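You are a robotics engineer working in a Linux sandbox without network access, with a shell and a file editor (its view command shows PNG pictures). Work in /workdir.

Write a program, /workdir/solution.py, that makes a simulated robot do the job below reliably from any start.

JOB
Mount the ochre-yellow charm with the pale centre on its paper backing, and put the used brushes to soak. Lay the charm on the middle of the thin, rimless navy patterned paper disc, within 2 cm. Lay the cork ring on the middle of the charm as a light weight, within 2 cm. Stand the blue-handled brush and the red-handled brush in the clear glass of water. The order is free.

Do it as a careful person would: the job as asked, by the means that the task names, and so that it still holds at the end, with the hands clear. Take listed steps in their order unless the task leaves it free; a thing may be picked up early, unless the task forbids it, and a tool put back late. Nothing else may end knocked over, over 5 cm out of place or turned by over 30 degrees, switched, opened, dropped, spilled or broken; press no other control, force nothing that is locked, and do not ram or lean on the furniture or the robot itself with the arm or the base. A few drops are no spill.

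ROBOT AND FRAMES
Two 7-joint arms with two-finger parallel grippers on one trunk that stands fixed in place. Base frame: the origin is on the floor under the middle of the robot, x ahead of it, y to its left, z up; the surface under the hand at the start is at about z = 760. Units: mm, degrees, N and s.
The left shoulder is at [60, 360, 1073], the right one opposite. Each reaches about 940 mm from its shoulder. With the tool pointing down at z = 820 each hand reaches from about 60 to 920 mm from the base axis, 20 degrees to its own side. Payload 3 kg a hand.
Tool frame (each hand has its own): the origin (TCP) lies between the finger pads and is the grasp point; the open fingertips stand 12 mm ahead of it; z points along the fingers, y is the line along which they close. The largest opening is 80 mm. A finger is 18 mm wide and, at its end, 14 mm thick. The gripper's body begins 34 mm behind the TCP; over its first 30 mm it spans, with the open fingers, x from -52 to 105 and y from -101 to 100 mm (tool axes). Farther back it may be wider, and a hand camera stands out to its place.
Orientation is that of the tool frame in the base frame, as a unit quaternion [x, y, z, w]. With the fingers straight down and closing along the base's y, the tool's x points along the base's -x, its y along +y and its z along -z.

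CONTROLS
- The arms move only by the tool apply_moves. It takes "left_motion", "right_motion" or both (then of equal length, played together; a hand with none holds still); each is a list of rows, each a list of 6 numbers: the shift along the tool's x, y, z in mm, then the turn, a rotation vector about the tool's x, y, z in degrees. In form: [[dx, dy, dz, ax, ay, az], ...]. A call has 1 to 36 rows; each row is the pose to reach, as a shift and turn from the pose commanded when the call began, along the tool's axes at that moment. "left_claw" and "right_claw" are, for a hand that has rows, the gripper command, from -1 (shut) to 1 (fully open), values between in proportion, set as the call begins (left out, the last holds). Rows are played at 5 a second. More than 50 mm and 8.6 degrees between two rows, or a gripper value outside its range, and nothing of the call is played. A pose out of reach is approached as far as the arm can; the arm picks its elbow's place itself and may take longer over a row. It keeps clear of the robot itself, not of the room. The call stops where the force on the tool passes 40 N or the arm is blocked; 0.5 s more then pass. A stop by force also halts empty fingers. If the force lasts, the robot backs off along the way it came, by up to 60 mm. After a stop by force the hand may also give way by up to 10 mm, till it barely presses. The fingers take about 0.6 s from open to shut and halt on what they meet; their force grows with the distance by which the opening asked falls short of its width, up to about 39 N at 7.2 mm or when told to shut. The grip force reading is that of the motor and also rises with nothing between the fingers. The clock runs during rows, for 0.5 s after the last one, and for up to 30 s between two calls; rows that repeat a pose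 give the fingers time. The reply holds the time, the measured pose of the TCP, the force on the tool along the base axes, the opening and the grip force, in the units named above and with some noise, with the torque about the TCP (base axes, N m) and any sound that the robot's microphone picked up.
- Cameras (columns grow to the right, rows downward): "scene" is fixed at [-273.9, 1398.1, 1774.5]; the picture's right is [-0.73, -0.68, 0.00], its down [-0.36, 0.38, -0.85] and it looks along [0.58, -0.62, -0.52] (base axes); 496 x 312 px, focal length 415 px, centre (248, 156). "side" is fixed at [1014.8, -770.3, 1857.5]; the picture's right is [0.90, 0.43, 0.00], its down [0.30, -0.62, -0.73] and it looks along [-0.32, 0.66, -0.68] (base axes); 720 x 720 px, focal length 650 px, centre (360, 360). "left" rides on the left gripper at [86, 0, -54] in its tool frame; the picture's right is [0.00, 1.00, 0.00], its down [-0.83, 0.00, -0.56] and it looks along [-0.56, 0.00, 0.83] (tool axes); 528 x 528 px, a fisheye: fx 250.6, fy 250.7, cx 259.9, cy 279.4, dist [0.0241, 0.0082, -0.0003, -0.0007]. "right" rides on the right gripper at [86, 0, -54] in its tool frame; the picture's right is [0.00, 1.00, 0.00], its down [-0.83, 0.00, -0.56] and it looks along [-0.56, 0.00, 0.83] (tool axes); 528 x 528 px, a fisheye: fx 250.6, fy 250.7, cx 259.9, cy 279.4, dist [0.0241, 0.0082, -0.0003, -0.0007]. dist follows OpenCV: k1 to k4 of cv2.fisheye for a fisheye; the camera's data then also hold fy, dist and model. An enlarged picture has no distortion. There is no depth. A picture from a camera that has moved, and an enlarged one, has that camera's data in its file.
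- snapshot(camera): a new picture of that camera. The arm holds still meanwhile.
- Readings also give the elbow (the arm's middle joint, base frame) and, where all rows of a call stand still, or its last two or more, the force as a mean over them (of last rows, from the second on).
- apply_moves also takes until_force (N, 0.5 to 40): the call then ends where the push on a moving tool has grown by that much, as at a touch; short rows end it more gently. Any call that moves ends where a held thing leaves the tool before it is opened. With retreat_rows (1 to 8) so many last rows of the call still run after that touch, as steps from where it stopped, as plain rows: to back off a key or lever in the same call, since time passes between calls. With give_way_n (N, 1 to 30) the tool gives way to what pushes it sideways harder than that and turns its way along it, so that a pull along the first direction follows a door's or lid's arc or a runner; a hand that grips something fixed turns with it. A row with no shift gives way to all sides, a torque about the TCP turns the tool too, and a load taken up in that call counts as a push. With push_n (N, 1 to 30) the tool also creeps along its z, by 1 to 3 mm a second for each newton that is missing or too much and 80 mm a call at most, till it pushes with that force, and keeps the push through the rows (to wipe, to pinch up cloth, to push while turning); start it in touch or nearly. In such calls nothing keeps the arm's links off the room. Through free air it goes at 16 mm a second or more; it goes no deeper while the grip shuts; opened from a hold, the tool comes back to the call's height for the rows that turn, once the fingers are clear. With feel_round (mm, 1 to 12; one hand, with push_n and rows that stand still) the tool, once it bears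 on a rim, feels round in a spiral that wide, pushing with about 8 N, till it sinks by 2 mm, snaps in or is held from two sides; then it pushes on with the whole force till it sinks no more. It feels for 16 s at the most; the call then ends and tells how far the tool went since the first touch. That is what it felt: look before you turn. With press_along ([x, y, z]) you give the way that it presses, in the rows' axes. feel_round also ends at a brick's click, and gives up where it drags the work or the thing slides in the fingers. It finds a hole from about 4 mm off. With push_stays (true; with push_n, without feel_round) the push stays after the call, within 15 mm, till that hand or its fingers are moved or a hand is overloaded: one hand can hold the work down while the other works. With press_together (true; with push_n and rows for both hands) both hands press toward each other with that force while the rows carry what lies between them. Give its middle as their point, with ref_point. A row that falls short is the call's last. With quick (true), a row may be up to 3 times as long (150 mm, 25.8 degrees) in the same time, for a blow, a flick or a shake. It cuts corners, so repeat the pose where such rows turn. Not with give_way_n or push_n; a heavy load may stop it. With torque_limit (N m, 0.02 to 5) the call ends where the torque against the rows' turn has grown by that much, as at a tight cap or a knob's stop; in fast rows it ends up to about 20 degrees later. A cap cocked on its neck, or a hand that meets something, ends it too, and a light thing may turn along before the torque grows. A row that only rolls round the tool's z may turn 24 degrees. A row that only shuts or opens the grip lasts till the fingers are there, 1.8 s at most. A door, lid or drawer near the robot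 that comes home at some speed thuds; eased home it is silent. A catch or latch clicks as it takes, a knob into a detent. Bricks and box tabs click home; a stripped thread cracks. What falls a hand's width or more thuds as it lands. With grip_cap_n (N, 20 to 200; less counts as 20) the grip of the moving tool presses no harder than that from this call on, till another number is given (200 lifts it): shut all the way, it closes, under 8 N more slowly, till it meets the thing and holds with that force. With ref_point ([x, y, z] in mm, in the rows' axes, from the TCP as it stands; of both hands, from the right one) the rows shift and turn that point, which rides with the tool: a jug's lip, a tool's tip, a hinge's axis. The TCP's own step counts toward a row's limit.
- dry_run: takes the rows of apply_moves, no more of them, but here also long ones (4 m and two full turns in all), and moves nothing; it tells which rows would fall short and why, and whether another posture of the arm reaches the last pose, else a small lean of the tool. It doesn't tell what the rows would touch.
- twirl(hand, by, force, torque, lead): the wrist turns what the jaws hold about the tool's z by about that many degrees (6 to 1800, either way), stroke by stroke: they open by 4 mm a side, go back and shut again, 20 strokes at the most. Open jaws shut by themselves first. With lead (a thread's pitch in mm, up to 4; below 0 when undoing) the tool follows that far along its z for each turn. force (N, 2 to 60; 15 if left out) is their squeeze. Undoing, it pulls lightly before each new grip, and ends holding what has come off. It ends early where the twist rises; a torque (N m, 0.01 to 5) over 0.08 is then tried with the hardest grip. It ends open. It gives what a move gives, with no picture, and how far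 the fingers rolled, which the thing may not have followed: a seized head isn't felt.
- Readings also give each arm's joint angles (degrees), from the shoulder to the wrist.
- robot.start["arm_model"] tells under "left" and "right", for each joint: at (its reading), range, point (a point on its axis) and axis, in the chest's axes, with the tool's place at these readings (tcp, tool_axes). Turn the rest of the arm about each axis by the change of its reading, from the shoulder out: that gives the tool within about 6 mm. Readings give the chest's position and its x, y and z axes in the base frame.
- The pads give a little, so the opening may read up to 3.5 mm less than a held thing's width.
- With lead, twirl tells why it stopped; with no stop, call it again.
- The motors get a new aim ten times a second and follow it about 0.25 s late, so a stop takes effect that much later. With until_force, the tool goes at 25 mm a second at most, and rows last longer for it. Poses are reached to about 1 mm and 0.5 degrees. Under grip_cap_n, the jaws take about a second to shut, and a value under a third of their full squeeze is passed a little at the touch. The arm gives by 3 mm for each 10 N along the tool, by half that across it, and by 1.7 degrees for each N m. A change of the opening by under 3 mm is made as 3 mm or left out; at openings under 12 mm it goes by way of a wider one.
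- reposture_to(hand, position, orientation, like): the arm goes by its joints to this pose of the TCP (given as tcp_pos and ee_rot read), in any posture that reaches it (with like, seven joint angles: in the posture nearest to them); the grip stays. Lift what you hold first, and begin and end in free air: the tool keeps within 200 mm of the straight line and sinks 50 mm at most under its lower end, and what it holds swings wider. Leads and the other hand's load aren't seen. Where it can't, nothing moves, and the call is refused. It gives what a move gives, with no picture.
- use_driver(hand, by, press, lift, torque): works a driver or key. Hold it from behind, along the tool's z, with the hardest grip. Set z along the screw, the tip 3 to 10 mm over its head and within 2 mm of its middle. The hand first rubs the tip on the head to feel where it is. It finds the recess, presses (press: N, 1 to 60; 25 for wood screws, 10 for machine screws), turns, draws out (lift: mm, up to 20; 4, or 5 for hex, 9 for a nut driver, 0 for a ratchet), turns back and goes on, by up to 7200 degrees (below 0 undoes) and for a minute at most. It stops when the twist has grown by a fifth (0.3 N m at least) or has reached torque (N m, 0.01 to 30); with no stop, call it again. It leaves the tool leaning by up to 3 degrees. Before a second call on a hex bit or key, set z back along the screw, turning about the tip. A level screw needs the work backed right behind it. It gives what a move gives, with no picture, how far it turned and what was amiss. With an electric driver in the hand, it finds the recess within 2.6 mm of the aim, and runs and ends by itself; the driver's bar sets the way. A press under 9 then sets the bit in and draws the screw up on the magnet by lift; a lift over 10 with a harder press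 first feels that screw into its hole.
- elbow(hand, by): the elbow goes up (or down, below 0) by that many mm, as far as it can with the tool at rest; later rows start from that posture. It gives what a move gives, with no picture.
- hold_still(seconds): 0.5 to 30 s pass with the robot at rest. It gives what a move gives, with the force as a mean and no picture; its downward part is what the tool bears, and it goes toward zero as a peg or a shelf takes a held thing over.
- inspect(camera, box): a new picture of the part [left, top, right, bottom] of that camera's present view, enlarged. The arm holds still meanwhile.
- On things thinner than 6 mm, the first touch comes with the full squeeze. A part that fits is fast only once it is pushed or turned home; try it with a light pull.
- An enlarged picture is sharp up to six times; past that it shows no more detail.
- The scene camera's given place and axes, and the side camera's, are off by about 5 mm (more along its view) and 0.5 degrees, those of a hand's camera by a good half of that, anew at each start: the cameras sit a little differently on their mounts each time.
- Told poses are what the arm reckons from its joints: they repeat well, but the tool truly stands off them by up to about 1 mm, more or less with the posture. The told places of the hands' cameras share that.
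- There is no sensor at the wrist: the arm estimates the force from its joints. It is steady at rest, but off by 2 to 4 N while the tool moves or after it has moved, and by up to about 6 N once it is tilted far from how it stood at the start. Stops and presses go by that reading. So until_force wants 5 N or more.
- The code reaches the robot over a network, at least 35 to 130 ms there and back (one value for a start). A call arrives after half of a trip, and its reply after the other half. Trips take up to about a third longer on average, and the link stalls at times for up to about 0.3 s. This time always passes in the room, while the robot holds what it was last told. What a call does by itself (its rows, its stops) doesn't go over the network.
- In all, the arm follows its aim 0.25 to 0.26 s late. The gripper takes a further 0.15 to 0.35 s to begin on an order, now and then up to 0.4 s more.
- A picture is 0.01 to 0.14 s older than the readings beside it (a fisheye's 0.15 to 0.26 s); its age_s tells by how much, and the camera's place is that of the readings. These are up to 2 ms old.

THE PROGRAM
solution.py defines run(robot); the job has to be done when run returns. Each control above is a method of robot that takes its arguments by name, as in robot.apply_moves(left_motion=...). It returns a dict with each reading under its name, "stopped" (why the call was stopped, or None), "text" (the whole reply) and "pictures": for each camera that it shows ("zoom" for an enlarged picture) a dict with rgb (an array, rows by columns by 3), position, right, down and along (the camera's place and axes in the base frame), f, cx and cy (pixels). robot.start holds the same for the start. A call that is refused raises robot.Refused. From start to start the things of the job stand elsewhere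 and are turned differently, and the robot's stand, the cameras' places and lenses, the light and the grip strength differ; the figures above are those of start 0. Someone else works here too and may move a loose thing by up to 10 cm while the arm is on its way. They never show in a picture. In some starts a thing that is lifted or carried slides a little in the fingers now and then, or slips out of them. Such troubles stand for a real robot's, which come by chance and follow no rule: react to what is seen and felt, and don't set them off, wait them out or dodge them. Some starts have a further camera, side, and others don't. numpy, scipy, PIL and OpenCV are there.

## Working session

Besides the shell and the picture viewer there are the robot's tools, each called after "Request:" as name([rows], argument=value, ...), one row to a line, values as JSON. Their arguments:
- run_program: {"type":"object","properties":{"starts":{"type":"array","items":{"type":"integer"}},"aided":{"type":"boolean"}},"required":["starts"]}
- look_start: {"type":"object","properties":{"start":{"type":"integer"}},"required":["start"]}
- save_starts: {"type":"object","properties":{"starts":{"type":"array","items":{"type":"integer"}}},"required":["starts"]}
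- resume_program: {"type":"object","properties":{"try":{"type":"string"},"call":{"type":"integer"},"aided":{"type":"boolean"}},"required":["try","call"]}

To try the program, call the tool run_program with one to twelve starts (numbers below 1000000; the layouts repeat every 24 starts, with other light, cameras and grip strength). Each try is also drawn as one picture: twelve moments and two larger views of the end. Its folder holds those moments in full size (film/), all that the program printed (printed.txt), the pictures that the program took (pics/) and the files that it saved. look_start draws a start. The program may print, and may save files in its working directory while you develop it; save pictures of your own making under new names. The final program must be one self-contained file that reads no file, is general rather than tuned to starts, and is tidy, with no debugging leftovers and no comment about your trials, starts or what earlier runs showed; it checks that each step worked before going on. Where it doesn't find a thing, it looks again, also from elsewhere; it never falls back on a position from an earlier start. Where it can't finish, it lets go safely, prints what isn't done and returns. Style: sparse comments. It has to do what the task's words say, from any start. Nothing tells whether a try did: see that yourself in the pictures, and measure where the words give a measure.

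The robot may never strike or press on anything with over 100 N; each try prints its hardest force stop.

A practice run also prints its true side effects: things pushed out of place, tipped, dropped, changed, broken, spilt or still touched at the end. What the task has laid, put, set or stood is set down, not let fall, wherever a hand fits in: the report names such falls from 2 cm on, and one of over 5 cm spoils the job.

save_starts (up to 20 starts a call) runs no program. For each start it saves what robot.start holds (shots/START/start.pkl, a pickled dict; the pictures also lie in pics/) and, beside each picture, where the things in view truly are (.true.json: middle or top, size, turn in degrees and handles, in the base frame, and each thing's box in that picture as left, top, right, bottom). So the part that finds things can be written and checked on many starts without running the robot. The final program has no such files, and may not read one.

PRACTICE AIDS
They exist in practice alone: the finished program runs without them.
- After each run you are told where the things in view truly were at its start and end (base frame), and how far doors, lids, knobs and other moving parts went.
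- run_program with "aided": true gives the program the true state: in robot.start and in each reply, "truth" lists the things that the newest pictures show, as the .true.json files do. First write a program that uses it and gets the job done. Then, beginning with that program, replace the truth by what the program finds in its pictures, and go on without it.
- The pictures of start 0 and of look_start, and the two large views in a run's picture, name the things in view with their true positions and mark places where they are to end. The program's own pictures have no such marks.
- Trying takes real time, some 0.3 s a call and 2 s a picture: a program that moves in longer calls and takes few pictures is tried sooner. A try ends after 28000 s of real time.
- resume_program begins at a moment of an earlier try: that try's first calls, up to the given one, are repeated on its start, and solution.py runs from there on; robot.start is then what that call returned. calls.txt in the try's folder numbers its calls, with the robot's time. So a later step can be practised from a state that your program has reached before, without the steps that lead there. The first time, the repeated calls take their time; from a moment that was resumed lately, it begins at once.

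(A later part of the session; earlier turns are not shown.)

```bash
cd /workdir/dev; wc -l p*.py log.py; cat build.sh; cat p1_head.py p2_vision.py
```

```text
   93 p1_head.py
  366 p2_vision.py
  194 p3_hand.py
  505 p4_job.py
   55 log.py
 1213 total
#!/bin/bash
cd /workdir/dev; cat p1_head.py p2_vision.py p3_hand.py p4_job.py > sol.py
if [ "$1" = log ]; then cat sol.py log.py > ../solution.py; else cp sol.py ../solution.py; fi
python3 -c "import sol"
"""Lay the ochre charm on its navy disc and the cork ring on the charm; stand two brushes in the glass.

A pose is [x, y, z, yaw, tilt]. The fingers always close level; the hand camera lies opposite the yaw's
heading, and a positive tilt points the fingers toward the camera's side.
"""

import re
from collections import Counter, namedtuple
from copy import copy
from itertools import combinations, product

import cv2
import numpy as np
from scipy import ndimage
from scipy.optimize import least_squares
from scipy.spatial import cKDTree
from scipy.spatial.transform import Rotation

TABLE = 760.0
AREA = (180.0, -620.0), (1060.0, 700.0)
WORK_RADIUS = 1000.0
MAP_CELL = 3.0
BRUSH, HEAD = 180.0, 45.0
FLOOR, RIM = 6.0, 85.0
RADIUS = {"disc": 19.0, "charm": 19.0, "ring": 30.0, "glass": 37.0}
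HEIGHT = {"disc": 0.5, "charm": 8.0, "ring": 12.0, "glass": RIM}
BRUSHES = "blue brush", "red brush"

Thing = namedtuple("Thing", "xy heading foot score")
Grip = namedtuple("Grip", "opening release force widths lift")

GRIPS = {"charm": Grip(56, 52, 30, (32, 41), 1.5), "ring": Grip(80, 74, 25, (53, 63), 2.5),
         **dict.fromkeys(BRUSHES, Grip(26, 22, 200, (2, 12), 0.6))}
HOVER = 100.0       # over a thing, for the first close look
OVER_GLASS = 105.0  # a brush's tip over the glass's floor, before it goes in
HOLD = 120.0        # from a brush's tip to the fingers
LEAN = 68.0         # of a brush from level, as it is stood in the glass
CENTRED = 8.0       # a thing laid farther off than this is laid again
TRIES = 7

# Poses of the left hand; the right hand's are their mirror images.
REST = 400, 560, 1080, 20, 20
SURVEY = ((520, 400, 1060, 0, 25), (720, 380, 1060, 40, 10), (740, 130, 1040, -50, 10),
          (790, 80, 1030, -185, 25), (560, 60, 1060, -150, 25), (430, 170, 1040, -80, 30))

WRIST = 207.0       # behind the TCP
# The gripper's body, the box on its back, the camera with its stalk, and the flange, in the tool frame.
BODY = np.array([(x, y, z) for y in range(-102, 103, 12)
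                 for x, z in ((-21, -34), (0, -34), (21, -34), (-26, -56), (26, -56), (-31, -80), (31, -80), (-31, -105), (31, -105))]
                + [(x, y, z) for y in (-17, 0, 17)
                   for x, z in ((-37, -45), (-53, -45), (-53, -65), (-53, -84), (50, -80), (73, -62), (93, -50), (110, -64), (100, -86))]
                + [(*48 * np.array([np.cos(a), np.sin(a)]), z) for a in np.arange(0, 6.2, 0.4) for z in (-115, -140, -165)])


class Trouble(Exception):
    """A step did not go as it should."""


# Geometry

def unit(degrees):
    return np.array([np.cos(np.radians(degrees)), np.sin(np.radians(degrees))])


def heading(vector):
    return float(np.degrees(np.arctan2(vector[1], vector[0])))


def wrap(degrees, about=0.0):
    return (degrees - about + 180.0) % 360.0 - 180.0 + about


def distance(a, b):
    return float(np.hypot(a[0] - b[0], a[1] - b[1]))


def normalised(vectors):
    return vectors / np.linalg.norm(vectors, axis=-1, keepdims=True)


def axes(pose):
    (cy, sy), (ct, st) = unit(pose[3]), unit(pose[4])
    return np.array([[-cy, -sy, 0], [-sy, cy, 0], [0, 0, -1]]) @ np.array([[ct, 0, st], [0, 1, 0], [-st, 0, ct]])


def shifted(pose, up=0.0, ahead=0.0, aside=0.0):
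    return pose + np.r_[ahead * unit(pose[3]) + aside * unit(pose[3] + 90), up, 0, 0]


def fingertip_depth(tilt):
    return float(abs(unit(tilt)) @ [12.0, 7.0])


# Seeing

def level(low, high, z, cell=1.0):
    x, y = np.meshgrid(np.arange(low[0], high[0], cell), np.arange(low[1], high[1], cell), indexing="ij")
    return np.stack([x, y, np.full(x.shape, z)], -1).astype(np.float32)


def blur(image, sigma):
    return cv2.GaussianBlur(image.astype(np.float32), (0, 0), sigma)


def ramp(value, zero, one):
    return np.clip((value - zero) / (one - zero), 0.0, 1.0)


def summit(score, at):
    """Sub-cell place and sharpness of a peak."""
    around = np.pad(score, 1, mode="edge")[at[0]:at[0] + 3, at[1]:at[1] + 3]
    before, after = np.array([around[0, 1], around[1, 0]]), np.array([around[2, 1], around[1, 2]])
    bend = np.maximum(2 * around[1, 1] - before - after, 1e-6)
    return at + np.clip((after - before) / (2 * bend), -0.5, 0.5), bend


def best_cell(score):
    return np.array(np.unravel_index(np.argmax(score), score.shape))


class View:
    """A hand camera's fisheye picture. Its tones are log brightness, redness and yellowness against the table."""

    def __init__(self, picture, name, pos, rot, width, mount, load=None):
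        self.name = name
        self.rgb = np.asarray(picture["rgb"], np.float32)
        self.told = np.array(picture["position"], float), np.array([picture[k] for k in ("right", "down", "along")])
        self.focal = np.float32([picture["f"], picture["fy"]])
        self.centre = np.float32([picture["cx"], picture["cy"]])
        self.lens = np.float32([*picture["dist"][::-1], 1.0])
        self.remount(mount)
        self.clear = self.unhidden(pos, rot, width, load)
        colours, seen = self.sample(self.rgb, level((400, -500), (900, 550), TABLE, 8))
        colours = colours[seen] if seen.sum() > 100 else self.rgb[self.clear > 0]
        order = np.argsort(colours.sum(1))
        logs = np.log(self.rgb / (colours[order[len(order) * 2 // 5:len(order) * 4 // 5]].mean(0) + 1) + 0.08)
        self.tones = np.dstack([logs.mean(-1), logs[..., 0] - logs[..., 1], logs[..., 1] - logs[..., 2]])

    def remount(self, mount):
        eye, rot = self.told
        self.eye = np.float32(eye + mount[:3] @ rot - [0, 0, mount[6]])
        self.rot = np.float32(Rotation.from_rotvec(mount[3:6], degrees=True).as_matrix() @ rot)

    def pixels(self, points):
        ray = (np.float32(points) - self.eye) @ self.rot.T
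        side = np.hypot(ray[..., 0], ray[..., 1]) + 1e-6
        angle = np.minimum(np.arctan2(side, ray[..., 2]), 1.6)
        bent = angle * np.polyval(self.lens, angle * angle)
        return ray[..., :2] * (bent / side)[..., None] * self.focal + self.centre

    def unhidden(self, pos, rot, width, load):
        mask = np.zeros(self.rgb.shape[:2], np.uint8)
        cv2.circle(mask, tuple(int(c) for c in self.centre), int(1.15 * self.focal[0]), 1, -1)
        half = width / 2
        boxes = [((-21, 21), (y, y + 20), (-110, -34)) for y in range(-100, 100, 20)]
        for s in (-1, 1):
            boxes += [((-10, 10), (s * half, s * (half + 15)), (-10, 13)),
                      ((-11, 11), (s * (half + 4), s * (half + 27)), (-36, -10))]
        for part in [np.array(list(product(*box))) for box in boxes] + ([] if load is None else [load]):
            cv2.fillConvexPoly(mask, cv2.convexHull(self.pixels(pos + part @ rot.T).astype(np.int32)), 0)
        return cv2.erode(mask, np.ones((13, 13), np.uint8), borderValue=0)

    def sample(self, image, points):
        at = self.pixels(points)
        return cv2.remap(image, at, None, cv2.INTER_LINEAR), cv2.remap(self.clear, at, None, cv2.INTER_NEAREST) > 0

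    def at(self, points):
        return self.sample(self.tones, points)

    def steepness(self, points):
        ray = self.eye - points
        return ray[..., 2] / np.linalg.norm(ray, axis=-1)


def table_matches(views):
    """Places where two views show the same patch of table."""
    cell, half, reach = 1.5, 14, 13
    grid = level(*AREA, TABLE, cell)
    flats = []
    for view in views:
        tones, seen = view.at(grid)
        usable = ndimage.minimum_filter(seen, 2 * (half + reach) + 1, mode="constant") & (view.steepness(grid) > 0.62)
        flats.append((blur(tones[..., 0], 0.8) - blur(tones[..., 0], 5), usable))
    for (a, (first, in_first)), (b, (second, in_second)) in combinations(enumerate(flats), 2):
        for i, j in np.argwhere((in_first & in_second)[::30, ::30]) * 30:
            wide = half + reach
            score = cv2.matchTemplate(second[i - wide:i + wide + 1, j - wide:j + wide + 1],
                                      first[i - half:i + half + 1, j - half:j + half + 1], cv2.TM_CCOEFF_NORMED)
            if score.max() > 0.8:
                peak, bend = summit(score, best_cell(score))
                yield (a, b), (grid[i, j], grid[i, j] + [*(peak - reach) * cell, 0]), np.sqrt(np.minimum(bend / 0.15, 1))


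def calibrate(views):
    """For each hand: its camera's shift and turn on the mount, and how far the table lies above TABLE."""
    matches = list(table_matches(views))
    fit = np.zeros(13)
    if len(matches) > 60:
        index, places, weight = map(np.array, zip(*matches))
        eyes, rots = (np.array([v.told[k] for v in views])[index] for k in (0, 1))
        hand = np.array([int(v.name == "right") for v in views])[index]
        rays = np.einsum("nkij,nkj->nki", rots, places - eyes)
        spread = np.array([3, 3, 5, 0.3, 0.3, 0.3] * 2 + [3])

        def misfit(x):
            mounts = x[:12].reshape(2, 6)
            turned = Rotation.from_rotvec(mounts[:, 3:], degrees=True).as_matrix()[hand] @ rots
            eye = eyes + np.einsum("nki,nkij->nkj", mounts[hand, :3], rots)
            ray = np.einsum("nki,nkij->nkj", rays, turned)
            hit = eye[..., :2] + ray[..., :2] * (TABLE + x[12] - eye[..., 2:]) / ray[..., 2:]
            return np.r_[((hit[:, 0] - hit[:, 1]) * weight).ravel(), 0.5 * x / spread]

        for loss, scale in (("soft_l1", 2.0), ("cauchy", 0.7)):
            fit = least_squares(misfit, fit, loss=loss, f_scale=scale, x_scale=spread).x
    return {"left": np.r_[fit[:6], fit[12]], "right": fit[6:]}


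def surface_seen(views, height):
    """For each view: where others agree that it shows a surface at this height, and where it looks at all."""
    grid = level(*AREA, TABLE + height, MAP_CELL / 2)
    detail, power, paper, covered = [], [], [], []
    for view in views:
        tones, seen = view.at(grid)
        detail.append(blur(tones, 1.2) - blur(tones, 4))
        power.append(blur((detail[-1] ** 2).sum(-1), 3.5)[::2, ::2] + 1e-5)
        paper.append((power[-1] < 0.02 ** 2) & (tones[::2, ::2, 0] > 0.1))
        covered.append((seen & (view.steepness(grid) > 0.5))[::2, ::2])
    votes = np.zeros(np.shape(covered), int)
    for a, b in combinations(range(len(views)), 2):
        if distance(views[a].eye, views[b].eye) > 90:
            alike = 2 * blur((detail[a] * detail[b]).sum(-1), 3.5)[::2, ::2] / (power[a] + power[b])
            votes[[a, b]] += ((alike > 0.75) | (paper[a] & paper[b])) & covered[a] & covered[b]
    return votes >= 2, np.array(covered)


def largest_part(mask):
    parts, _ = ndimage.label(ndimage.binary_opening(mask, iterations=3))
    return parts == np.bincount(parts[parts > 0], minlength=1).argmax()


def table_top(seen):
    """The table from a little behind its near edge on."""
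    cells = np.argwhere(largest_part(seen))
    top = cv2.fillConvexPoly(np.zeros(seen.shape, np.uint8), cv2.convexHull(np.int32(cells[:, ::-1])), 1)
    return ndimage.minimum_filter(np.maximum.accumulate(top), (33, 9)) > 0


def map_table(views):
    """Where the table is bare, and the heights left when every line of sight to it is carved away."""
    through, covered = surface_seen(views, 0)
    top = table_top(through.sum(0) >= 3)
    light = blur(flatten(views, level(*AREA, TABLE, MAP_CELL))[0][..., 0], 1.7)
    bare = largest_part((blur(through.sum(0) / np.maximum(covered.sum(0), 3), 1.5) > 0.6) & (light > -0.42))
    through |= surface_seen(views, 5)[0] | surface_seen(views, 11)[0]
    states = np.uint8(covered & top) * (1 + np.uint8(through))
    grid = level(*AREA, 0, MAP_CELL)[..., :2]
    heights = np.zeros(top.shape)
    for height in range(5, 111, 5):
        free, blocked = 0, 0
        for view, state in zip(views, states):
            spot = view.eye[:2] + (grid - view.eye[:2]) / (1 - height / (view.eye[2] - TABLE))
            at = np.float32((spot - AREA[0]) / MAP_CELL)[..., ::-1].copy()
            behind = cv2.remap(np.ascontiguousarray(state), at, None, cv2.INTER_NEAREST)
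            free, blocked = free + (behind == 2), blocked + (behind == 1)
        heights[(blocked >= 2) & (blocked > 6 * free) & (heights >= height - 40)] = height
    return bare, ndimage.grey_opening(heights * top, 3)


def flatten(views, grid):
    """The views laid over each other on a plane: tones, edge directions (as doubled angles) and cover."""
    tones, edges, total = 0, 0, 0
    for view in views:
        flat, seen = view.at(grid)
        weight = seen * np.maximum(view.steepness(grid), 0.2) ** 4
        across, along = np.gradient(blur(flat, 0.8) * np.float32([1, 1.5, 1.5]), axis=(0, 1))
        strength = (across ** 2 + along ** 2).sum(-1) + 0.012 ** 2
        edges = edges + weight * ((across + 1j * along) ** 2).sum(-1) / strength
        tones, total = tones + flat * weight[..., None], total + weight
    return tones / (total[..., None] + 1e-9), edges / (total + 1e-9), total > 0


def offsets(radius, cell):
    steps = np.arange(-int(radius / cell) - 3, int(radius / cell) + 4) * cell
    return steps[:, None] + 1j * steps


def filtered(image, kernel):
    return cv2.filter2D(np.float32(image), -1, np.float32(kernel), borderType=cv2.BORDER_CONSTANT)


def band_mean(image, inner, outer, cell):
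    radius = abs(offsets(outer, cell))
    band = (radius >= inner) & (radius <= outer)
    return filtered(image, band / band.sum())


def roundness(edges, radius, cell):
    """For each place, the share of a circle round it that edges follow."""
    spoke = offsets(radius, cell)
    band = np.exp(-0.5 * ((abs(spoke) - radius) / (0.8 * cell)) ** 2)
    kernel = band / band.sum() * np.exp(2j * np.angle(spoke))
    return filtered(edges.real, kernel.real) + filtered(edges.imag, kernel.imag)


def paint(name, tones):
    _, red, yellow = np.moveaxis(tones, -1, 0)
    if name == "red brush":
        return ramp(red - np.maximum(yellow, 0), 0.14, 0.28)
    return ramp(red, -0.13, -0.25) * ramp(yellow, -0.08, -0.16)


def brass(tones):
    return ramp(tones[..., 2], 0.14, 0.3)


def charm_score(tones, edges, cell):
    _, red, yellow = np.moveaxis(tones, -1, 0)
    ochre = ramp(yellow - red, 0.03, 0.12) * ramp(yellow, 0.08, 0.18)
    paler = band_mean(yellow, 12, 17, cell) - band_mean(yellow, 0, 6, cell)
    return (roundness(edges, 17.8, cell) * ramp(band_mean(ochre, 12, 17, cell), 0.3, 0.65)
            * ramp(paler, 0.04, 0.14) * ramp(band_mean(ochre, 21, 27, cell), 0.9, 0.7))


def disc_score(tones, edges, cell):
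    light, red, yellow = np.moveaxis(blur(tones, 1.2 / cell), -1, 0)
    navy = ramp(light, -0.05, -0.25) * ramp(yellow, -0.02, -0.07) * ramp(abs(red + 0.08), 0.15, 0.09)
    share = np.minimum(band_mean(navy, 0, 12, cell), band_mean(navy, 12, 18, cell))
    return roundness(edges, 19.3, cell) * ramp(share, 0.12, 0.35) * ramp(band_mean(yellow, 0, 14, cell), -0.24, -0.18)


def ring_score(tones, edges, cell):
    _, red, yellow = np.moveaxis(tones, -1, 0)
    cork = ramp(yellow, 0.13, 0.22) * ramp(red, 0.03, 0.09)
    return ((0.6 * roundness(edges, 29.5, cell) + 0.4 * roundness(edges, 14.3, cell))
            * ramp(band_mean(cork, 17, 28, cell), 0.5, 0.8) * ramp(band_mean(cork, 36, 42, cell), 0.9, 0.6))


def glass_score(tones, edges, cell):
    """The water's outline, as far as no brush covers it."""
    light, red, yellow = np.moveaxis(tones, -1, 0)
    brushes = np.maximum.reduce([paint(name, tones) for name in BRUSHES] + [ramp(yellow, 0.25, 0.4)]) > 0.4
    plain = ~ndimage.binary_dilation(brushes, iterations=round(3 / cell))

    def mean(tone, inner, outer):
        return band_mean(tone * plain, inner, outer, cell) / np.maximum(band_mean(plain, inner, outer, cell), 0.5)

    grey = ramp(np.hypot(red + 0.05, yellow + 0.03), 0.2, 0.12)
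    darker, cooler = (mean(tone, 37, 48) - mean(tone, 0, 30) for tone in (light, np.clip(red, -0.1, 0.06)))
    return (roundness(edges * plain, 31.5, cell) / np.maximum(band_mean(plain, 30, 33, cell), 0.7)
            * ramp(mean(grey, 10, 30), 0.3, 0.5) * ramp(darker, 0.55, 0.35) * ramp(cooler, -0.005, 0.03))


# name: score, height of the circle that it goes by, least score
ROUND = {"charm": (charm_score, 7.5, 0.5), "disc": (disc_score, 0.5, 0.45),
         "ring": (ring_score, 11.0, 0.5), "glass": (glass_score, 55.0, 0.45)}


def window(near, reach):
    return AREA if near is None else (near[:2] - reach, near[:2] + reach)


def find_round(name, views, near=None, reach=160, foot=0.0):
    score_of, height, least = ROUND[name]
    cell = 1.5 if near is None else 1.0
    grid = level(*window(near, reach), TABLE + foot + height, cell)
    tones, edges, _ = flatten(views, grid)
    score = score_of(tones, edges, cell) * (np.hypot(grid[..., 0], grid[..., 1]) < WORK_RADIUS)
    if score.max() < least:
        return None
    xy = grid[0, 0, :2] + summit(score, best_cell(score))[0] * cell
    return Thing(xy, eyelet_heading(views, xy) if name == "charm" else 0.0, foot, float(score.max()))


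def eyelet_heading(views, xy):
    angles = np.arange(0, 360, 3)
    spokes = xy + unit(angles).T[:, None] * np.arange(25.0, 35.0)[:, None]
    tones = flatten(views, np.dstack([spokes, np.full(spokes.shape[:2], TABLE + 3)]))[0]
    dark = np.mean(-tones[..., 0] - np.maximum(tones[..., 2] - 0.1, 0), axis=1)
    narrow, wide = (ndimage.gaussian_filter1d(dark, s, mode="wrap") for s in (1.5, 6))
    return float(angles[np.argmax(narrow - wide)])


def brush_on_line(name, views, middle, way):
    """The brush that best explains the colours along a line on the table."""
    along, across = np.arange(-200.0, 201.0), np.arange(-12.0, 13.0)
    spots = middle + along[:, None, None] * way + across[:, None] * [-way[1], way[0]]
    tones, _, seen = flatten(views, np.dstack([spots, np.full(spots.shape[:2], TABLE + 4)]))
    core, rim = abs(across) <= 3, abs(across) >= 10
    coloured = paint(name, tones)
    handle = coloured[:, core].max(1) - coloured[:, rim].mean(1)
    head = brass(tones)[:, core].max(1)
    known = seen[:, core].all(1)
    fits = []
    for sign, collar in product((1, -1), along[60:-60]):
        on = (along - collar) * sign
        in_handle, in_head = (on < 0) & (on >= HEAD - BRUSH), (on >= 0) & (on < HEAD)
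        fit = ((handle - 0.5) * known)[in_handle].sum() + ((head - 0.5) * known)[in_head].sum()
        fits.append((fit, sign, collar, handle[in_handle].mean() * ramp(head[in_head].mean(), 0.1, 0.4)))
    _, sign, collar, score = max(fits)
    return Thing(middle + way * (collar - sign * (BRUSH / 2 - HEAD)), heading(way * sign), 0.0, float(score))


def find_brush(name, views, near=None, reach=220):
    grid = level(*window(near, reach), TABLE + 4, 1.5 if near is None else 1.0)
    mask = paint(name, flatten(views, grid)[0]) > 0.5
    spots, parts = grid[mask][:, :2], ndimage.label(ndimage.binary_dilation(mask))[0][mask]
    found = []
    for part in np.flatnonzero(np.bincount(parts) > 50):
        own = spots[parts == part]
        for _ in range(3):
            middle = own.mean(0)
            normal, way = np.linalg.eigh(np.cov(own.T))[1].T
            close = (abs((spots - middle) @ normal) < 6) & (abs((spots - middle) @ way) < 110)
            own = spots[close] if close.sum() > 50 else own
        found.append(brush_on_line(name, views, middle, way))
    return max((f for f in found if f.score > 0.6), key=lambda f: f.score, default=None)


def find_standing(name, views, glass):
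    """Tip and end of a brush that stands in the glass on its bristles."""
    feet = np.array([(x, y, FLOOR + 2) for x, y in product(range(-25, 26, 5), repeat=2) if np.hypot(x, y) < 28])
    rims = np.array([(*r * unit(a), RIM) for r in (29, 21, 12) for a in range(0, 360, 90 // r)])
    ways = normalised((rims[:, None] - feet).reshape(-1, 3))
    tips = np.tile(feet, (len(rims), 1)) + [*glass, TABLE]
    along = np.arange(66, BRUSH + 24, 4)
    points = tips[:, None] + ways[:, None] * along[:, None]
    shown, seen = map(np.array, zip(*(view.sample(blur(ndimage.maximum_filter(paint(name, view.tones), 3), 1), points)
                                      for view in views)))
    handle = seen & (along < BRUSH)
    best = np.argmax(((shown - 0.3) * handle - 0.6 * shown * (seen & ~handle)).sum((0, 2)))
    match = (shown * handle)[:, best].sum(1) / np.maximum(handle[:, best].sum(1), 8)
    return (tips[best], tips[best] + BRUSH * ways[best]) if match.min() > 0.65 else None


def find_held_brush(name, view, pivot, way, side, reach):
    """Tip and direction of a brush in the pads: a small slide shows at its collar, a turn at both ends of its head."""
    along, across = np.arange(15.0, 240.0, 0.5), np.arange(-14.0, 15.0)
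    line = pivot + along[:, None] * way
    tones, _ = view.at(line[:, None] + across[:, None] * side)
    core, rim = abs(across) <= 3, abs(across) >= 11
    handle = paint(name, tones)[:, core].max(1)
    collar = int(np.argmax(np.cumsum(handle - 0.5)))
    if abs(along[collar] + HEAD - reach) < 13:
        return pivot + way * (along[collar] + HEAD), way
    warmth = tones[..., 1] + tones[..., 2]
    head = brass(tones)[:, core].max(1) * ramp(warmth[:, core].mean(1) - warmth[:, rim].mean(1), 0.05, 0.2)
    tip = collar + int(np.argmax(np.cumsum(head[collar:] - 0.4)))
    if collar < 10 or tip - collar < 40:
        return None
    turns, reaches = np.meshgrid(np.radians(np.arange(-45, 45, 0.25)), np.arange(60, BRUSH, 0.5))
    ways = np.cos(turns)[..., None] * way + np.sin(turns)[..., None] * np.cross(side, way)
    misfit = (0.02 * turns) ** 2
    for index, short in ((tip, 0), (collar, HEAD)):
        rays = pivot + ways * (reaches - short)[..., None] - view.eye
        misfit += ((normalised(rays) - normalised(line[index] - view.eye)) ** 2).sum(-1)
    best = tuple(best_cell(-misfit))
    return (pivot + ways[best] * reaches[best], ways[best]) if misfit[best] < 0.03 ** 2 else None
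```

```bash
cd /workdir/dev; cat p3_hand.py
```

```text
# Moving

class Arm:
    """The arm's kinematics with the elbow kept up, to tell easy poses from strained ones."""

    def __init__(self, start, name):
        model, chest, frame = start["arm_model"][name], np.array(start["chest position"]), np.array(start["chest axes"])
        self.home, self.limits = np.array(model["at"]), np.array(model["range"])
        self.points, self.axes = chest + model["point"] @ frame, normalised(model["axis"] @ frame)
        self.tcp, self.tool = chest + model["tcp"] @ frame, (model["tool_axes"] @ frame).T
        self.shoulder = self.points[0]

    def bearing(self, place):
        return heading(place[:2] - self.shoulder[:2])

    def chain(self, joints):
        rot, shift, points, spindles = np.eye(3), np.zeros(3), [], []
        for point, axis, turn in zip(self.points, self.axes, np.radians(joints - self.home)):
            points.append(rot @ point + shift)
            spindles.append(rot @ axis)
            rot = rot @ cv2.Rodrigues(axis * turn)[0]
            shift = points[-1] - rot @ point
        return np.array(points), np.array(spindles), rot @ self.tcp + shift, rot @ self.tool

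    def solve(self, pose):
        goal, joints = axes(pose), self.home.copy()
        if np.linalg.norm(pose[:3] - WRIST * goal[:, 2] - self.shoulder) > 815:
            return None
        swing = self.bearing(pose) - self.bearing(self.tcp)
        joints[0] += swing * self.axes[0, 2]
        joints[6] += (pose[3] - heading(-self.tool[:, 0]) - swing) * self.axes[6, 2]
        for _ in range(20):
            points, spindles, tcp, tool = self.chain(joints)
            error = np.r_[(pose[:3] - tcp) / 300, cv2.Rodrigues(goal @ tool.T)[0].ravel()]
            if np.linalg.norm(error) < 0.003:
                return joints
            jacobian = np.c_[np.cross(spindles, tcp - points) / 300, spindles].T * [1, 1, 0, 1, 1, 1, 1]
            step = np.degrees(jacobian.T @ np.linalg.solve(jacobian @ jacobian.T + 3e-4 * np.eye(6), error))
            joints += step * min(1, 25 / abs(step).max())
        return None

    def strain(self, pose):
        joints = self.solve(pose)
        if joints is None:
            return np.inf
        margins = np.minimum(joints - self.limits[:, 0], self.limits[:, 1] - joints)
        if margins.min() < 0:
            return np.inf
        return float(3 * np.exp(-margins / 12).sum() + 2 * ramp(joints[3], 130, 165) + 2 * ramp(joints[3], 55, 28)
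                     + ramp(abs(joints[4]), 90, 150) + 2 * ramp(joints[5], 35, -10))


class Hand:
    """One hand with its camera. While it holds a thing, load is that thing's outline in the tool frame."""

    def __init__(self, robot, name):
        self.robot, self.name = robot, name
        self.side = 1 if name == "left" else -1
        self.arm = Arm(robot.start, name)
        self.rest = self.mirrored(REST)
        self.mount = np.zeros(7)
        self.held, self.load, self.grasp_tilt, self.grasp_width = None, None, 0.0, 0.0
        self.pose = np.zeros(5)
        self.note(robot.start)

    def mirrored(self, pose):
        return np.multiply(pose, [1.0, self.side, 1.0, self.side, 1.0])

    def note(self, reply):
        self.pos = np.array(reply[self.name + "_tcp_pos"], float)
        self.rot = Rotation.from_quat(reply[self.name + "_ee_rot"]).as_matrix()
        self.width, self.joints = reply[self.name + "_grip_width"], np.array(reply[self.name + "_joint angles"])
        yaw = wrap(heading(self.rot[:, 1]) - 90, self.pose[3])
        self.pose = np.r_[self.pos, yaw, heading([-self.rot[2, 2], self.rot[2, 0]])]
        return reply["stopped"]

    def pose_at(self, place, yaw, tilt):
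        """A pose whose yaw is taken the way round that the wrist allows."""
        place = np.array(place, float)
        return np.r_[place, wrap(yaw, self.arm.bearing(place) - 45 * self.side), tilt]

    def effort(self, pose):
        return self.arm.strain(pose) + 2 * ramp(-self.side * pose[1], 0, 400)

    def row(self, pose):
        turn = Rotation.from_matrix(self.rot.T @ axes(pose)).as_rotvec(degrees=True)
        return np.r_[self.rot.T @ (pose[:3] - self.pos), turn].tolist()

    def play(self, rows, opening=None, **options):
        if opening is not None:
            options[self.name + "_claw"] = opening / 40.0 - 1
        return self.note(self.robot.apply_moves(**{self.name + "_motion": rows}, **options))

    def glide(self, goal, step, **options):
        way = goal - self.pose
        count = int(1.5 * max(np.linalg.norm(way[:3]) / step, np.hypot(*way[3:]) / 7.0)) + 2
        share = np.minimum(np.arange(1, count + 2) / count, 1)
        poses = self.pose + np.outer(share ** 2 * (3 - 2 * share), way)
        for part in np.array_split(poses, (len(poses) + 23) // 24):
            stopped = self.play([self.row(pose) for pose in part], **options)
            if stopped:
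                return stopped
            if np.linalg.norm(self.row(part[-1])[:3]) > 12 or np.linalg.norm(self.row(part[-1])[3:]) > 4:
                raise Trouble(f"the {self.name} arm fell short of a pose")
        return None

    def move(self, goal, step=None, **options):
        stopped = self.glide(goal, step or (22.0 if self.held else 36.0), **options)
        self.check_hold()
        if stopped:
            raise Trouble(stopped)

    def lower(self, goal, step=8.0, forces=(8, 10)):
        """Move gently; tell whether the way was free. One stop alone may be the force estimate's drift."""
        for force in forces:
            stopped = self.glide(goal, step, until_force=force)
            self.check_hold()
            if not stopped:
                return True
        return False

    def touch_down(self, pose):
        """Go down until the hand or its load bears; tell how far above the pose that is."""
        if self.lower(shifted(pose, 6)):
            for force in (5, 7):
                self.lower(shifted(pose, -12), 1.4, (force,))
                if self.pos[2] < pose[2] + 2.5:
                    break
        return self.pos[2] - pose[2]

    def grip(self, opening, **options):
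        self.play([[0.0] * 6] * 3, opening, **options)
        for _ in range(4):
            before = self.width
            self.note(self.robot.hold_still(seconds=0.5))
            if abs(self.width - before) < 0.5:
                break

    def holds(self):
        return self.held is not None and self.width > max(1.0, self.grasp_width - 8)

    def check_hold(self):
        if self.held and not self.holds():
            raise Trouble(f"the {self.held} slipped out of the fingers")

    def let_go(self, opening):
        self.grip(opening)
        self.held = self.load = None

    def reaches(self, poses):
        rows = [np.zeros(6)]
        for a, b in zip([self.pose, *poses], poses):
            for pose in np.linspace(a, b, 2 + int(abs(b[3] - a[3]) / 30))[1:]:
                row = np.array(self.row(pose))
                long_way = np.r_[row[:3], row[3:] - 360 * normalised(row[3:] + 1e-9)]
                rows.append(min(row, long_way, key=lambda r: np.linalg.norm(r - rows[-1])))
        try:
            text = self.robot.dry_run(**{self.name + "_motion": np.array(rows[1:]).tolist()})["text"]
        except self.robot.Refused:
            return False
        short = re.findall(r"short by ([\d.]+) mm and ([\d.]+) degrees", text)
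        return "fall short" not in text or (bool(short) and np.array(short, float).max() <= 2)

    def twisted(self):
        return abs(self.joints[2]) > 60

    def unwind(self):
        """Take up the resting pose with the elbow up; the hand has to be high and empty."""
        self.note(self.robot.reposture_to(hand=self.name, position=self.rest[:3].tolist(), like=self.arm.solve(self.rest).tolist(),
                                          orientation=Rotation.from_matrix(axes(self.rest)).as_quat().tolist()))
        self.pose[3] = wrap(self.pose[3], self.rest[3])

    def view(self, reply):
        return View(reply["pictures"][self.name], self.name, self.pos, self.rot, self.width, self.mount, self.load)

    def look(self):
        self.note(self.robot.hold_still(seconds=0.5))
        return self.view(self.robot.snapshot(camera=self.name))

    def outline(self, pose, opening):
        """Points on the fingers and the load, and on the bulkier parts behind them."""
        rot = axes(pose)
        fingers = [(x, s * (opening / 2 + out), z) for x, s in product((-9, 9), (-1, 1))
                   for out, z in ((0, 12), (14, 12), (15, -2), (26, -20))]
        if self.held:
            fingers = np.vstack([fingers, self.load])
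        outward = np.r_[unit(self.arm.bearing(pose)), 0]
        across = normalised(np.cross(rot[:, 2], outward))
        wrist = pose[:3] - WRIST * rot[:, 2] - [0, 0, 55]
        forearm = [wrist - back * np.cross(across, rot[:, 2]) + off * across
                   for back, off in product((30, 60, 90, 120), range(-90, 91, 30))]
        return pose[:3] + fingers @ rot.T, np.vstack([pose[:3] + BODY @ rot.T, forearm])
```

```bash
cd /workdir/dev; sed -n 1,290p p4_job.py
```

```text
# The job

class Bench:
    """What is known of the table: fixed clutter, and where the job's things were last seen."""

    def __init__(self, views, things):
        self.things, self.standing = things, {}
        bare, heights = map_table(views)
        self.bare = ndimage.distance_transform_edt(bare) * MAP_CELL
        grid = level(*AREA, TABLE, MAP_CELL)
        for name, thing in things.items():
            if name in ROUND:
                heights[np.linalg.norm(grid[..., :2] - thing.xy, axis=-1) < RADIUS[name] + 16] = 0
        heights *= ndimage.binary_opening(heights >= 20, iterations=2)
        self.clutter = np.vstack([grid[heights >= h] + [0, 0, h] for h in range(5, 111, 5)])

    def outline(self, name):
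        if name in self.standing:
            return np.linspace(*self.standing[name], 46)
        thing = self.things[name]
        if name in BRUSHES:
            half = BRUSH / 2 * unit(thing.heading)
            return np.linspace([*thing.xy + half, TABLE + 4], [*thing.xy - half, TABLE + 4], 46)
        return np.array([(*thing.xy + r * RADIUS[name] * unit(a), TABLE + thing.foot + z)
                         for z in np.arange(HEIGHT[name], -0.1, -4) for r in (0.6, 1) for a in range(0, 360, 10)])

    def obstacles(self, *ignored):
        return cKDTree(np.vstack([self.clutter] + [self.outline(name) for name in self.things if name not in ignored]))

    def bare_round(self, points):
        return ndimage.map_coordinates(self.bare, ((points[:, :2] - AREA[0]) / MAP_CELL).T, order=0).min()

    def gap(self, a, b):
        return distance(self.things[a].xy, self.things[b].xy) if a in self.things and b in self.things else np.inf


def clearance(obstacles, hand, poses, opening):
    fingers, body = (np.vstack(part) for part in zip(*(hand.outline(pose, opening) for pose in poses)))
    return min(2 * obstacles.query(fingers, distance_upper_bound=20)[0].min(),
               obstacles.query(body, distance_upper_bound=40)[0].min(), 40)


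def pose_cost(obstacles, hand, pose, opening):
    room = clearance(obstacles, hand, [pose, shifted(pose, 20), shifted(pose, 40)], opening)
    return hand.effort(pose) + 8 * ramp(room, 35, 5) ** 3 if room > 5 else np.inf


def swing_cost(obstacles, xy, reach, lying, skew):
    """A brush that is taken askew swings into line as the fingers shut."""
    along = np.linspace(reach - BRUSH - 6, reach + 6, 25)
    before, after = (obstacles.query([*xy, TABLE + 4] + np.outer(along, [*unit(way), 0]), distance_upper_bound=30)[0]
                     for way in (lying, lying + 1.2 * skew))
    return (skew / 9) ** 2 + 15 * ramp(after[after < before - 1].min(initial=30), 25, 8)


def cheapest(options):
    return sorted((option for option in options if np.isfinite(option[0])), key=lambda option: option[0])


class Job:
    def __init__(self, robot):
        self.robot = robot
        self.hands = Hand(robot, "left"), Hand(robot, "right")
        self.table, self.bench = TABLE, None
        self.failed, self.searches = [], Counter()

    # Looking

    def sweep(self):
        views = []
        for hand in self.hands:
            self.make_way(hand)
            for pose in SURVEY:
                self.travel(hand, hand.mirrored(pose))
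                views.append(hand.look())
        return views

    def survey(self):
        views = [hand.view(self.robot.start) for hand in self.hands] + self.sweep()
        mounts = calibrate(views)
        for view in views:
            view.remount(mounts[view.name])
        for hand in self.hands:
            hand.mount = mounts[hand.name]
        self.table = TABLE + mounts["left"][6]
        things = {name: find_round(name, views) for name in ROUND} | {name: find_brush(name, views) for name in BRUSHES}
        self.bench = Bench(views, {name: thing for name, thing in things.items() if thing})

    def spot(self, name, views, anywhere=False):
        """Find a thing in these views, near its last place or anywhere, and remember it."""
        things = self.bench.things
        near = None if anywhere or name not in things else things[name].xy
        thing = find_brush(name, views, near) if name in BRUSHES else find_round(name, views, near)
        if thing and name == "ring" and "charm" in things and distance(thing.xy, things["charm"].xy) < 20:
            thing = find_round(name, views, thing.xy, 60, HEIGHT["charm"]) or thing
        if thing:
            things[name] = thing
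        return thing

    def view_of(self, place, height, aside=0.0):
        """A picture from above a place, by the hand that is busy or else by the handier one."""
        options = []
        hands = [hand for hand in self.hands if hand.held] or self.hands
        for hand, turn, span in product(hands, range(-180, 180, 30), ((320, 760), (370, 700), (420, 620))):
            over = hand.pose_at([*place, TABLE + height], hand.pose[3] + turn, hand.grasp_tilt if hand.held else 20)
            over = shifted(over, ahead=55, aside=aside)
            reach = distance(over, hand.arm.shoulder)
            off = np.clip(reach, *span) - reach
            over[:2] += off * unit(hand.arm.bearing(over))
            way = distance(hand.pos, over) / 300 + abs(over[3] - hand.pose[3]) / 120
            options.append((abs(off) / 30 + 1.5 * hand.effort(shifted(over, 30)) + way, hand, over))
        _, hand, over = min(options, key=lambda option: option[0])
        self.make_way(hand)
        self.travel(hand, over)
        return hand.look()

    def locate(self, name):
        """Look for a thing afresh: round its last place, then over the whole table."""
        if name in self.bench.things:
            for height, aside in ((200, 60), (260, -80), (300, 0)):
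                if self.spot(name, [self.view_of(self.bench.things[name].xy, height, aside)]):
                    return
        if not any(hand.held for hand in self.hands) and self.searches[name] < 2:
            if self.spot(name, self.sweep(), anywhere=True):
                return
            self.searches[name] += 1
        self.bench.things.pop(name, None)
        raise Trouble(f"the {name} is not to be seen")

    def require(self, *names):
        for name in names:
            if name not in self.bench.things:
                self.locate(name)

    def unmoved(self, name, view, within):
        before, now = self.bench.things[name], self.spot(name, [view])
        if not now:
            self.locate(name)
            now = self.bench.things[name]
        return distance(before.xy, now.xy) < within and abs(wrap(before.heading - now.heading)) < (5 if name in BRUSHES else 20)

    # Travelling

    def park(self, hand):
        if distance(hand.pos, hand.rest) > 20:
            self.travel(hand, hand.rest)
        if hand.twisted():
            hand.unwind()

    def make_way(self, hand):
        for other in self.hands:
            if other is not hand or (hand.twisted() and not hand.held and hand.pos[2] > TABLE + 150):
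                self.park(other)

    def route(self, hand, goal, opening):
        """The lowest clear way across. A long one runs high, unless a load can go low with room to spare."""
        floors = [(height, 28) for height in range(150, 300, 15)]
        if distance(hand.pose, goal) < 110 and abs(goal[3] - hand.pose[3]) < 45:
            floors = [(height, 28) for height in range(30, 150, 15)] + floors
        elif hand.held:
            floors = [(55, 39), (85, 39)] + floors
        obstacles = self.bench and self.bench.obstacles(hand.held, "disc")
        for height, room in floors:
            path = np.linspace(*(shifted(end, max(TABLE + height - end[2], 0)) for end in (hand.pose, goal)), 40)
            if not obstacles or clearance(obstacles, hand, path, opening) > room:
                break
        return path

    def travel(self, hand, goal, opening=None):
        """Up as far as the clutter asks, across, and down to the goal."""
        if np.allclose(hand.pose, goal, atol=1.5) and opening is None:
            return
        path = self.route(hand, goal, max(hand.width, opening or 0))
        if path[0, 2] > hand.pos[2] + 5:
            hand.move(path[0])
        hand.move(path[-1], opening=opening)
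        if path[-1, 2] > goal[2] + 2:
            hand.move(goal)

    # Planning

    def table_pose(self, hand, xy, yaw, tilt, foot=0.0):
        return hand.pose_at([*xy, self.table + foot + fingertip_depth(tilt)], yaw, tilt)

    def shunned(self, pose):
        return sum(3.0 for bad in self.failed if distance(bad, pose) < 14 and abs(wrap(2 * (bad[3] - pose[3]))) < 50)

    def lay_options(self, hand, tilt, name, base, obstacles):
        foot = HEIGHT[base] + GRIPS[name].lift
        poses = (self.table_pose(hand, self.bench.things[base].xy, yaw, tilt, foot) for yaw in range(0, 360, 10))
        return cheapest((pose_cost(obstacles, hand, pose, GRIPS[name].release), pose) for pose in poses)

    def round_grasps(self, name, base):
        """Ways to take the charm or the ring, each with a pose that lays it level on its base."""
        thing = self.bench.things[name]
        around = self.bench.obstacles(*[other for other in ("disc", "charm", name) if self.bench.gap(name, other) < 40])
        at_base = self.bench.obstacles(name, "charm", "disc")
        for hand, tilt in product(self.hands, (0, 15, 25, 33, 40, -15)):
            lays = self.lay_options(hand, tilt, name, base, at_base) if base else None
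            for yaw in range(0, 360, 10):
                eyelet = abs(wrap(2 * (yaw - thing.heading))) / 2 if name == "charm" else 0
                if eyelet > 48 or lays == []:
                    continue
                pose = self.table_pose(hand, thing.xy, yaw, tilt)
                cost = pose_cost(around, hand, pose, GRIPS[name].opening) + 2 * ramp(eyelet, 25, 48) + abs(tilt - 3) / 20
                onward, lay = cheapest((c + abs(p[3] - pose[3]) / 200, p) for c, p in lays)[0] if lays else (0, pose)
                yield cost + onward + self.shunned(pose), hand, pose, lay

    def stand_options(self, hand, name, tip, way):
        """Poses that stand a brush, given in the tool frame, on the glass's floor and lean it toward the rim."""
        glass, obstacles = self.bench.things["glass"].xy, self.bench.obstacles(name)
        others = [cKDTree(self.bench.outline(other)) for other in self.bench.standing]
        tilt = heading(way[::2]) - LEAN
        empty = copy(hand)
        empty.held = None
        options = []
        for yaw, aside in product(range(0, 360, 15), (-13, -7, 0, 7, 13) if others else (0,)):
            foot = np.r_[glass + aside * unit(yaw + 90) - (8 + 0.3 * abs(aside)) * unit(yaw), self.table + FLOOR + 1]
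            rot = axes([0, 0, 0, yaw, tilt])
            pose = hand.pose_at(foot - rot @ tip, yaw, tilt)
            swept = np.linspace(foot, foot - BRUSH * rot @ way, 46) + np.outer(range(0, 100, 5), [0, 0, 1])[:, None]
            tangle = sum(4 * ramp(other.query(swept)[0].min(), 15, 3) for other in others)
            cost = pose_cost(obstacles, empty, pose, GRIPS[name].release) + tangle + abs(aside) / 20 + self.shunned(pose)
            if np.isfinite(cost):
                options.append((cost + 0.5 * hand.arm.strain(shifted(pose, OVER_GLASS)), pose))
        return cheapest(options)

    def brush_grasps(self, name):
        """Ways to take a brush: by the handle for the glass, or anyhow to draw it out of a tight place."""
        thing, obstacles = self.bench.things[name], self.bench.obstacles(name)
        for hand, tilt in product(self.hands, (-15, 0, 20, 30, 38)):
            way = np.insert(unit(tilt), 1, 0)
            stands = self.stand_options(hand, name, HOLD * way + [0, 0, 10], way) if tilt >= 20 else []
            for reach, turn, skew in product(np.arange(HOLD - 60, HOLD + 25, 12), (180, 0), (0, -10, 10, -20, 20)):
                xy = thing.xy + (BRUSH / 2 - reach) * unit(thing.heading)
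                pose = self.table_pose(hand, xy, thing.heading + turn + skew, tilt)
                cost = (pose_cost(obstacles, hand, pose, GRIPS[name].opening) + self.shunned(pose)
                        + swing_cost(obstacles, xy, reach, thing.heading, skew))
                if stands and turn and reach > HOLD - 15:
                    onward, stand = cheapest((c + abs(p[3] - pose[3]) / 300, p) for c, p in stands)[0]
                    yield cost + onward + abs(reach - HOLD) / 30 + abs(tilt - 30) / 25, hand, pose, stand
                else:
                    yield cost + 7 + abs(reach - BRUSH / 2) / 40 + abs(tilt) / 50, hand, pose, None

    def first_in_reach(self, options):
        refused = set()
        for _, hand, grasp, onward in cheapest(options):
            kind = hand.name, round(grasp[3] / 25), grasp[4], onward is None
            if kind in refused or len(refused) > 30:
                continue
            self.make_way(hand)
            way = [shifted(hand.pose, max(TABLE + 150 - hand.pos[2], 0)), shifted(grasp, HOVER), grasp]
            if hand.reaches(way if onward is None else way + [shifted(grasp, HOVER), shifted(onward, HOVER), onward]):
                return hand, grasp, onward
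            refused.add(kind)
        raise Trouble("no clear way to take hold")

    # Handling

    def take(self, name, grasps):
        """Pick a thing up; tell with which hand, and whether that hold suits the next step."""
        grip = GRIPS[name]
        for _ in range(5):
            planned = self.bench.things[name]
            hand, grasp, onward = self.first_in_reach(grasps())
            self.travel(hand, shifted(grasp, HOVER), grip.opening)
            if not self.unmoved(name, hand.look(), 8):
                continue
            grasp[:2] += self.bench.things[name].xy - planned.xy
            self.make_way(hand)
            self.travel(hand, shifted(grasp, HOVER))
            if not hand.lower(shifted(grasp, 40)):
                self.failed.append(grasp)
                raise Trouble(f"something is in the way to the {name}")
            if self.unmoved(name, hand.look(), 6):
                break
        else:
            raise Trouble(f"the {name} does not stay where it was seen")
        self.make_way(hand)
        self.travel(hand, shifted(grasp, 40))
        self.failed.append(grasp)
        if hand.touch_down(grasp) > 4:
            raise Trouble(f"the fingers met something beside the {name}")
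        grasp[2] = hand.pos[2]
        hand.move(shifted(grasp, grip.lift + self.bench.things[name].foot))
        hand.grip(0, grip_cap_n=grip.force)
        if not grip.widths[0] < hand.width < grip.widths[1]:
            hand.grip(grip.opening)
            raise Trouble(f"the fingers did not close on the {name}")
        self.failed.pop()
```

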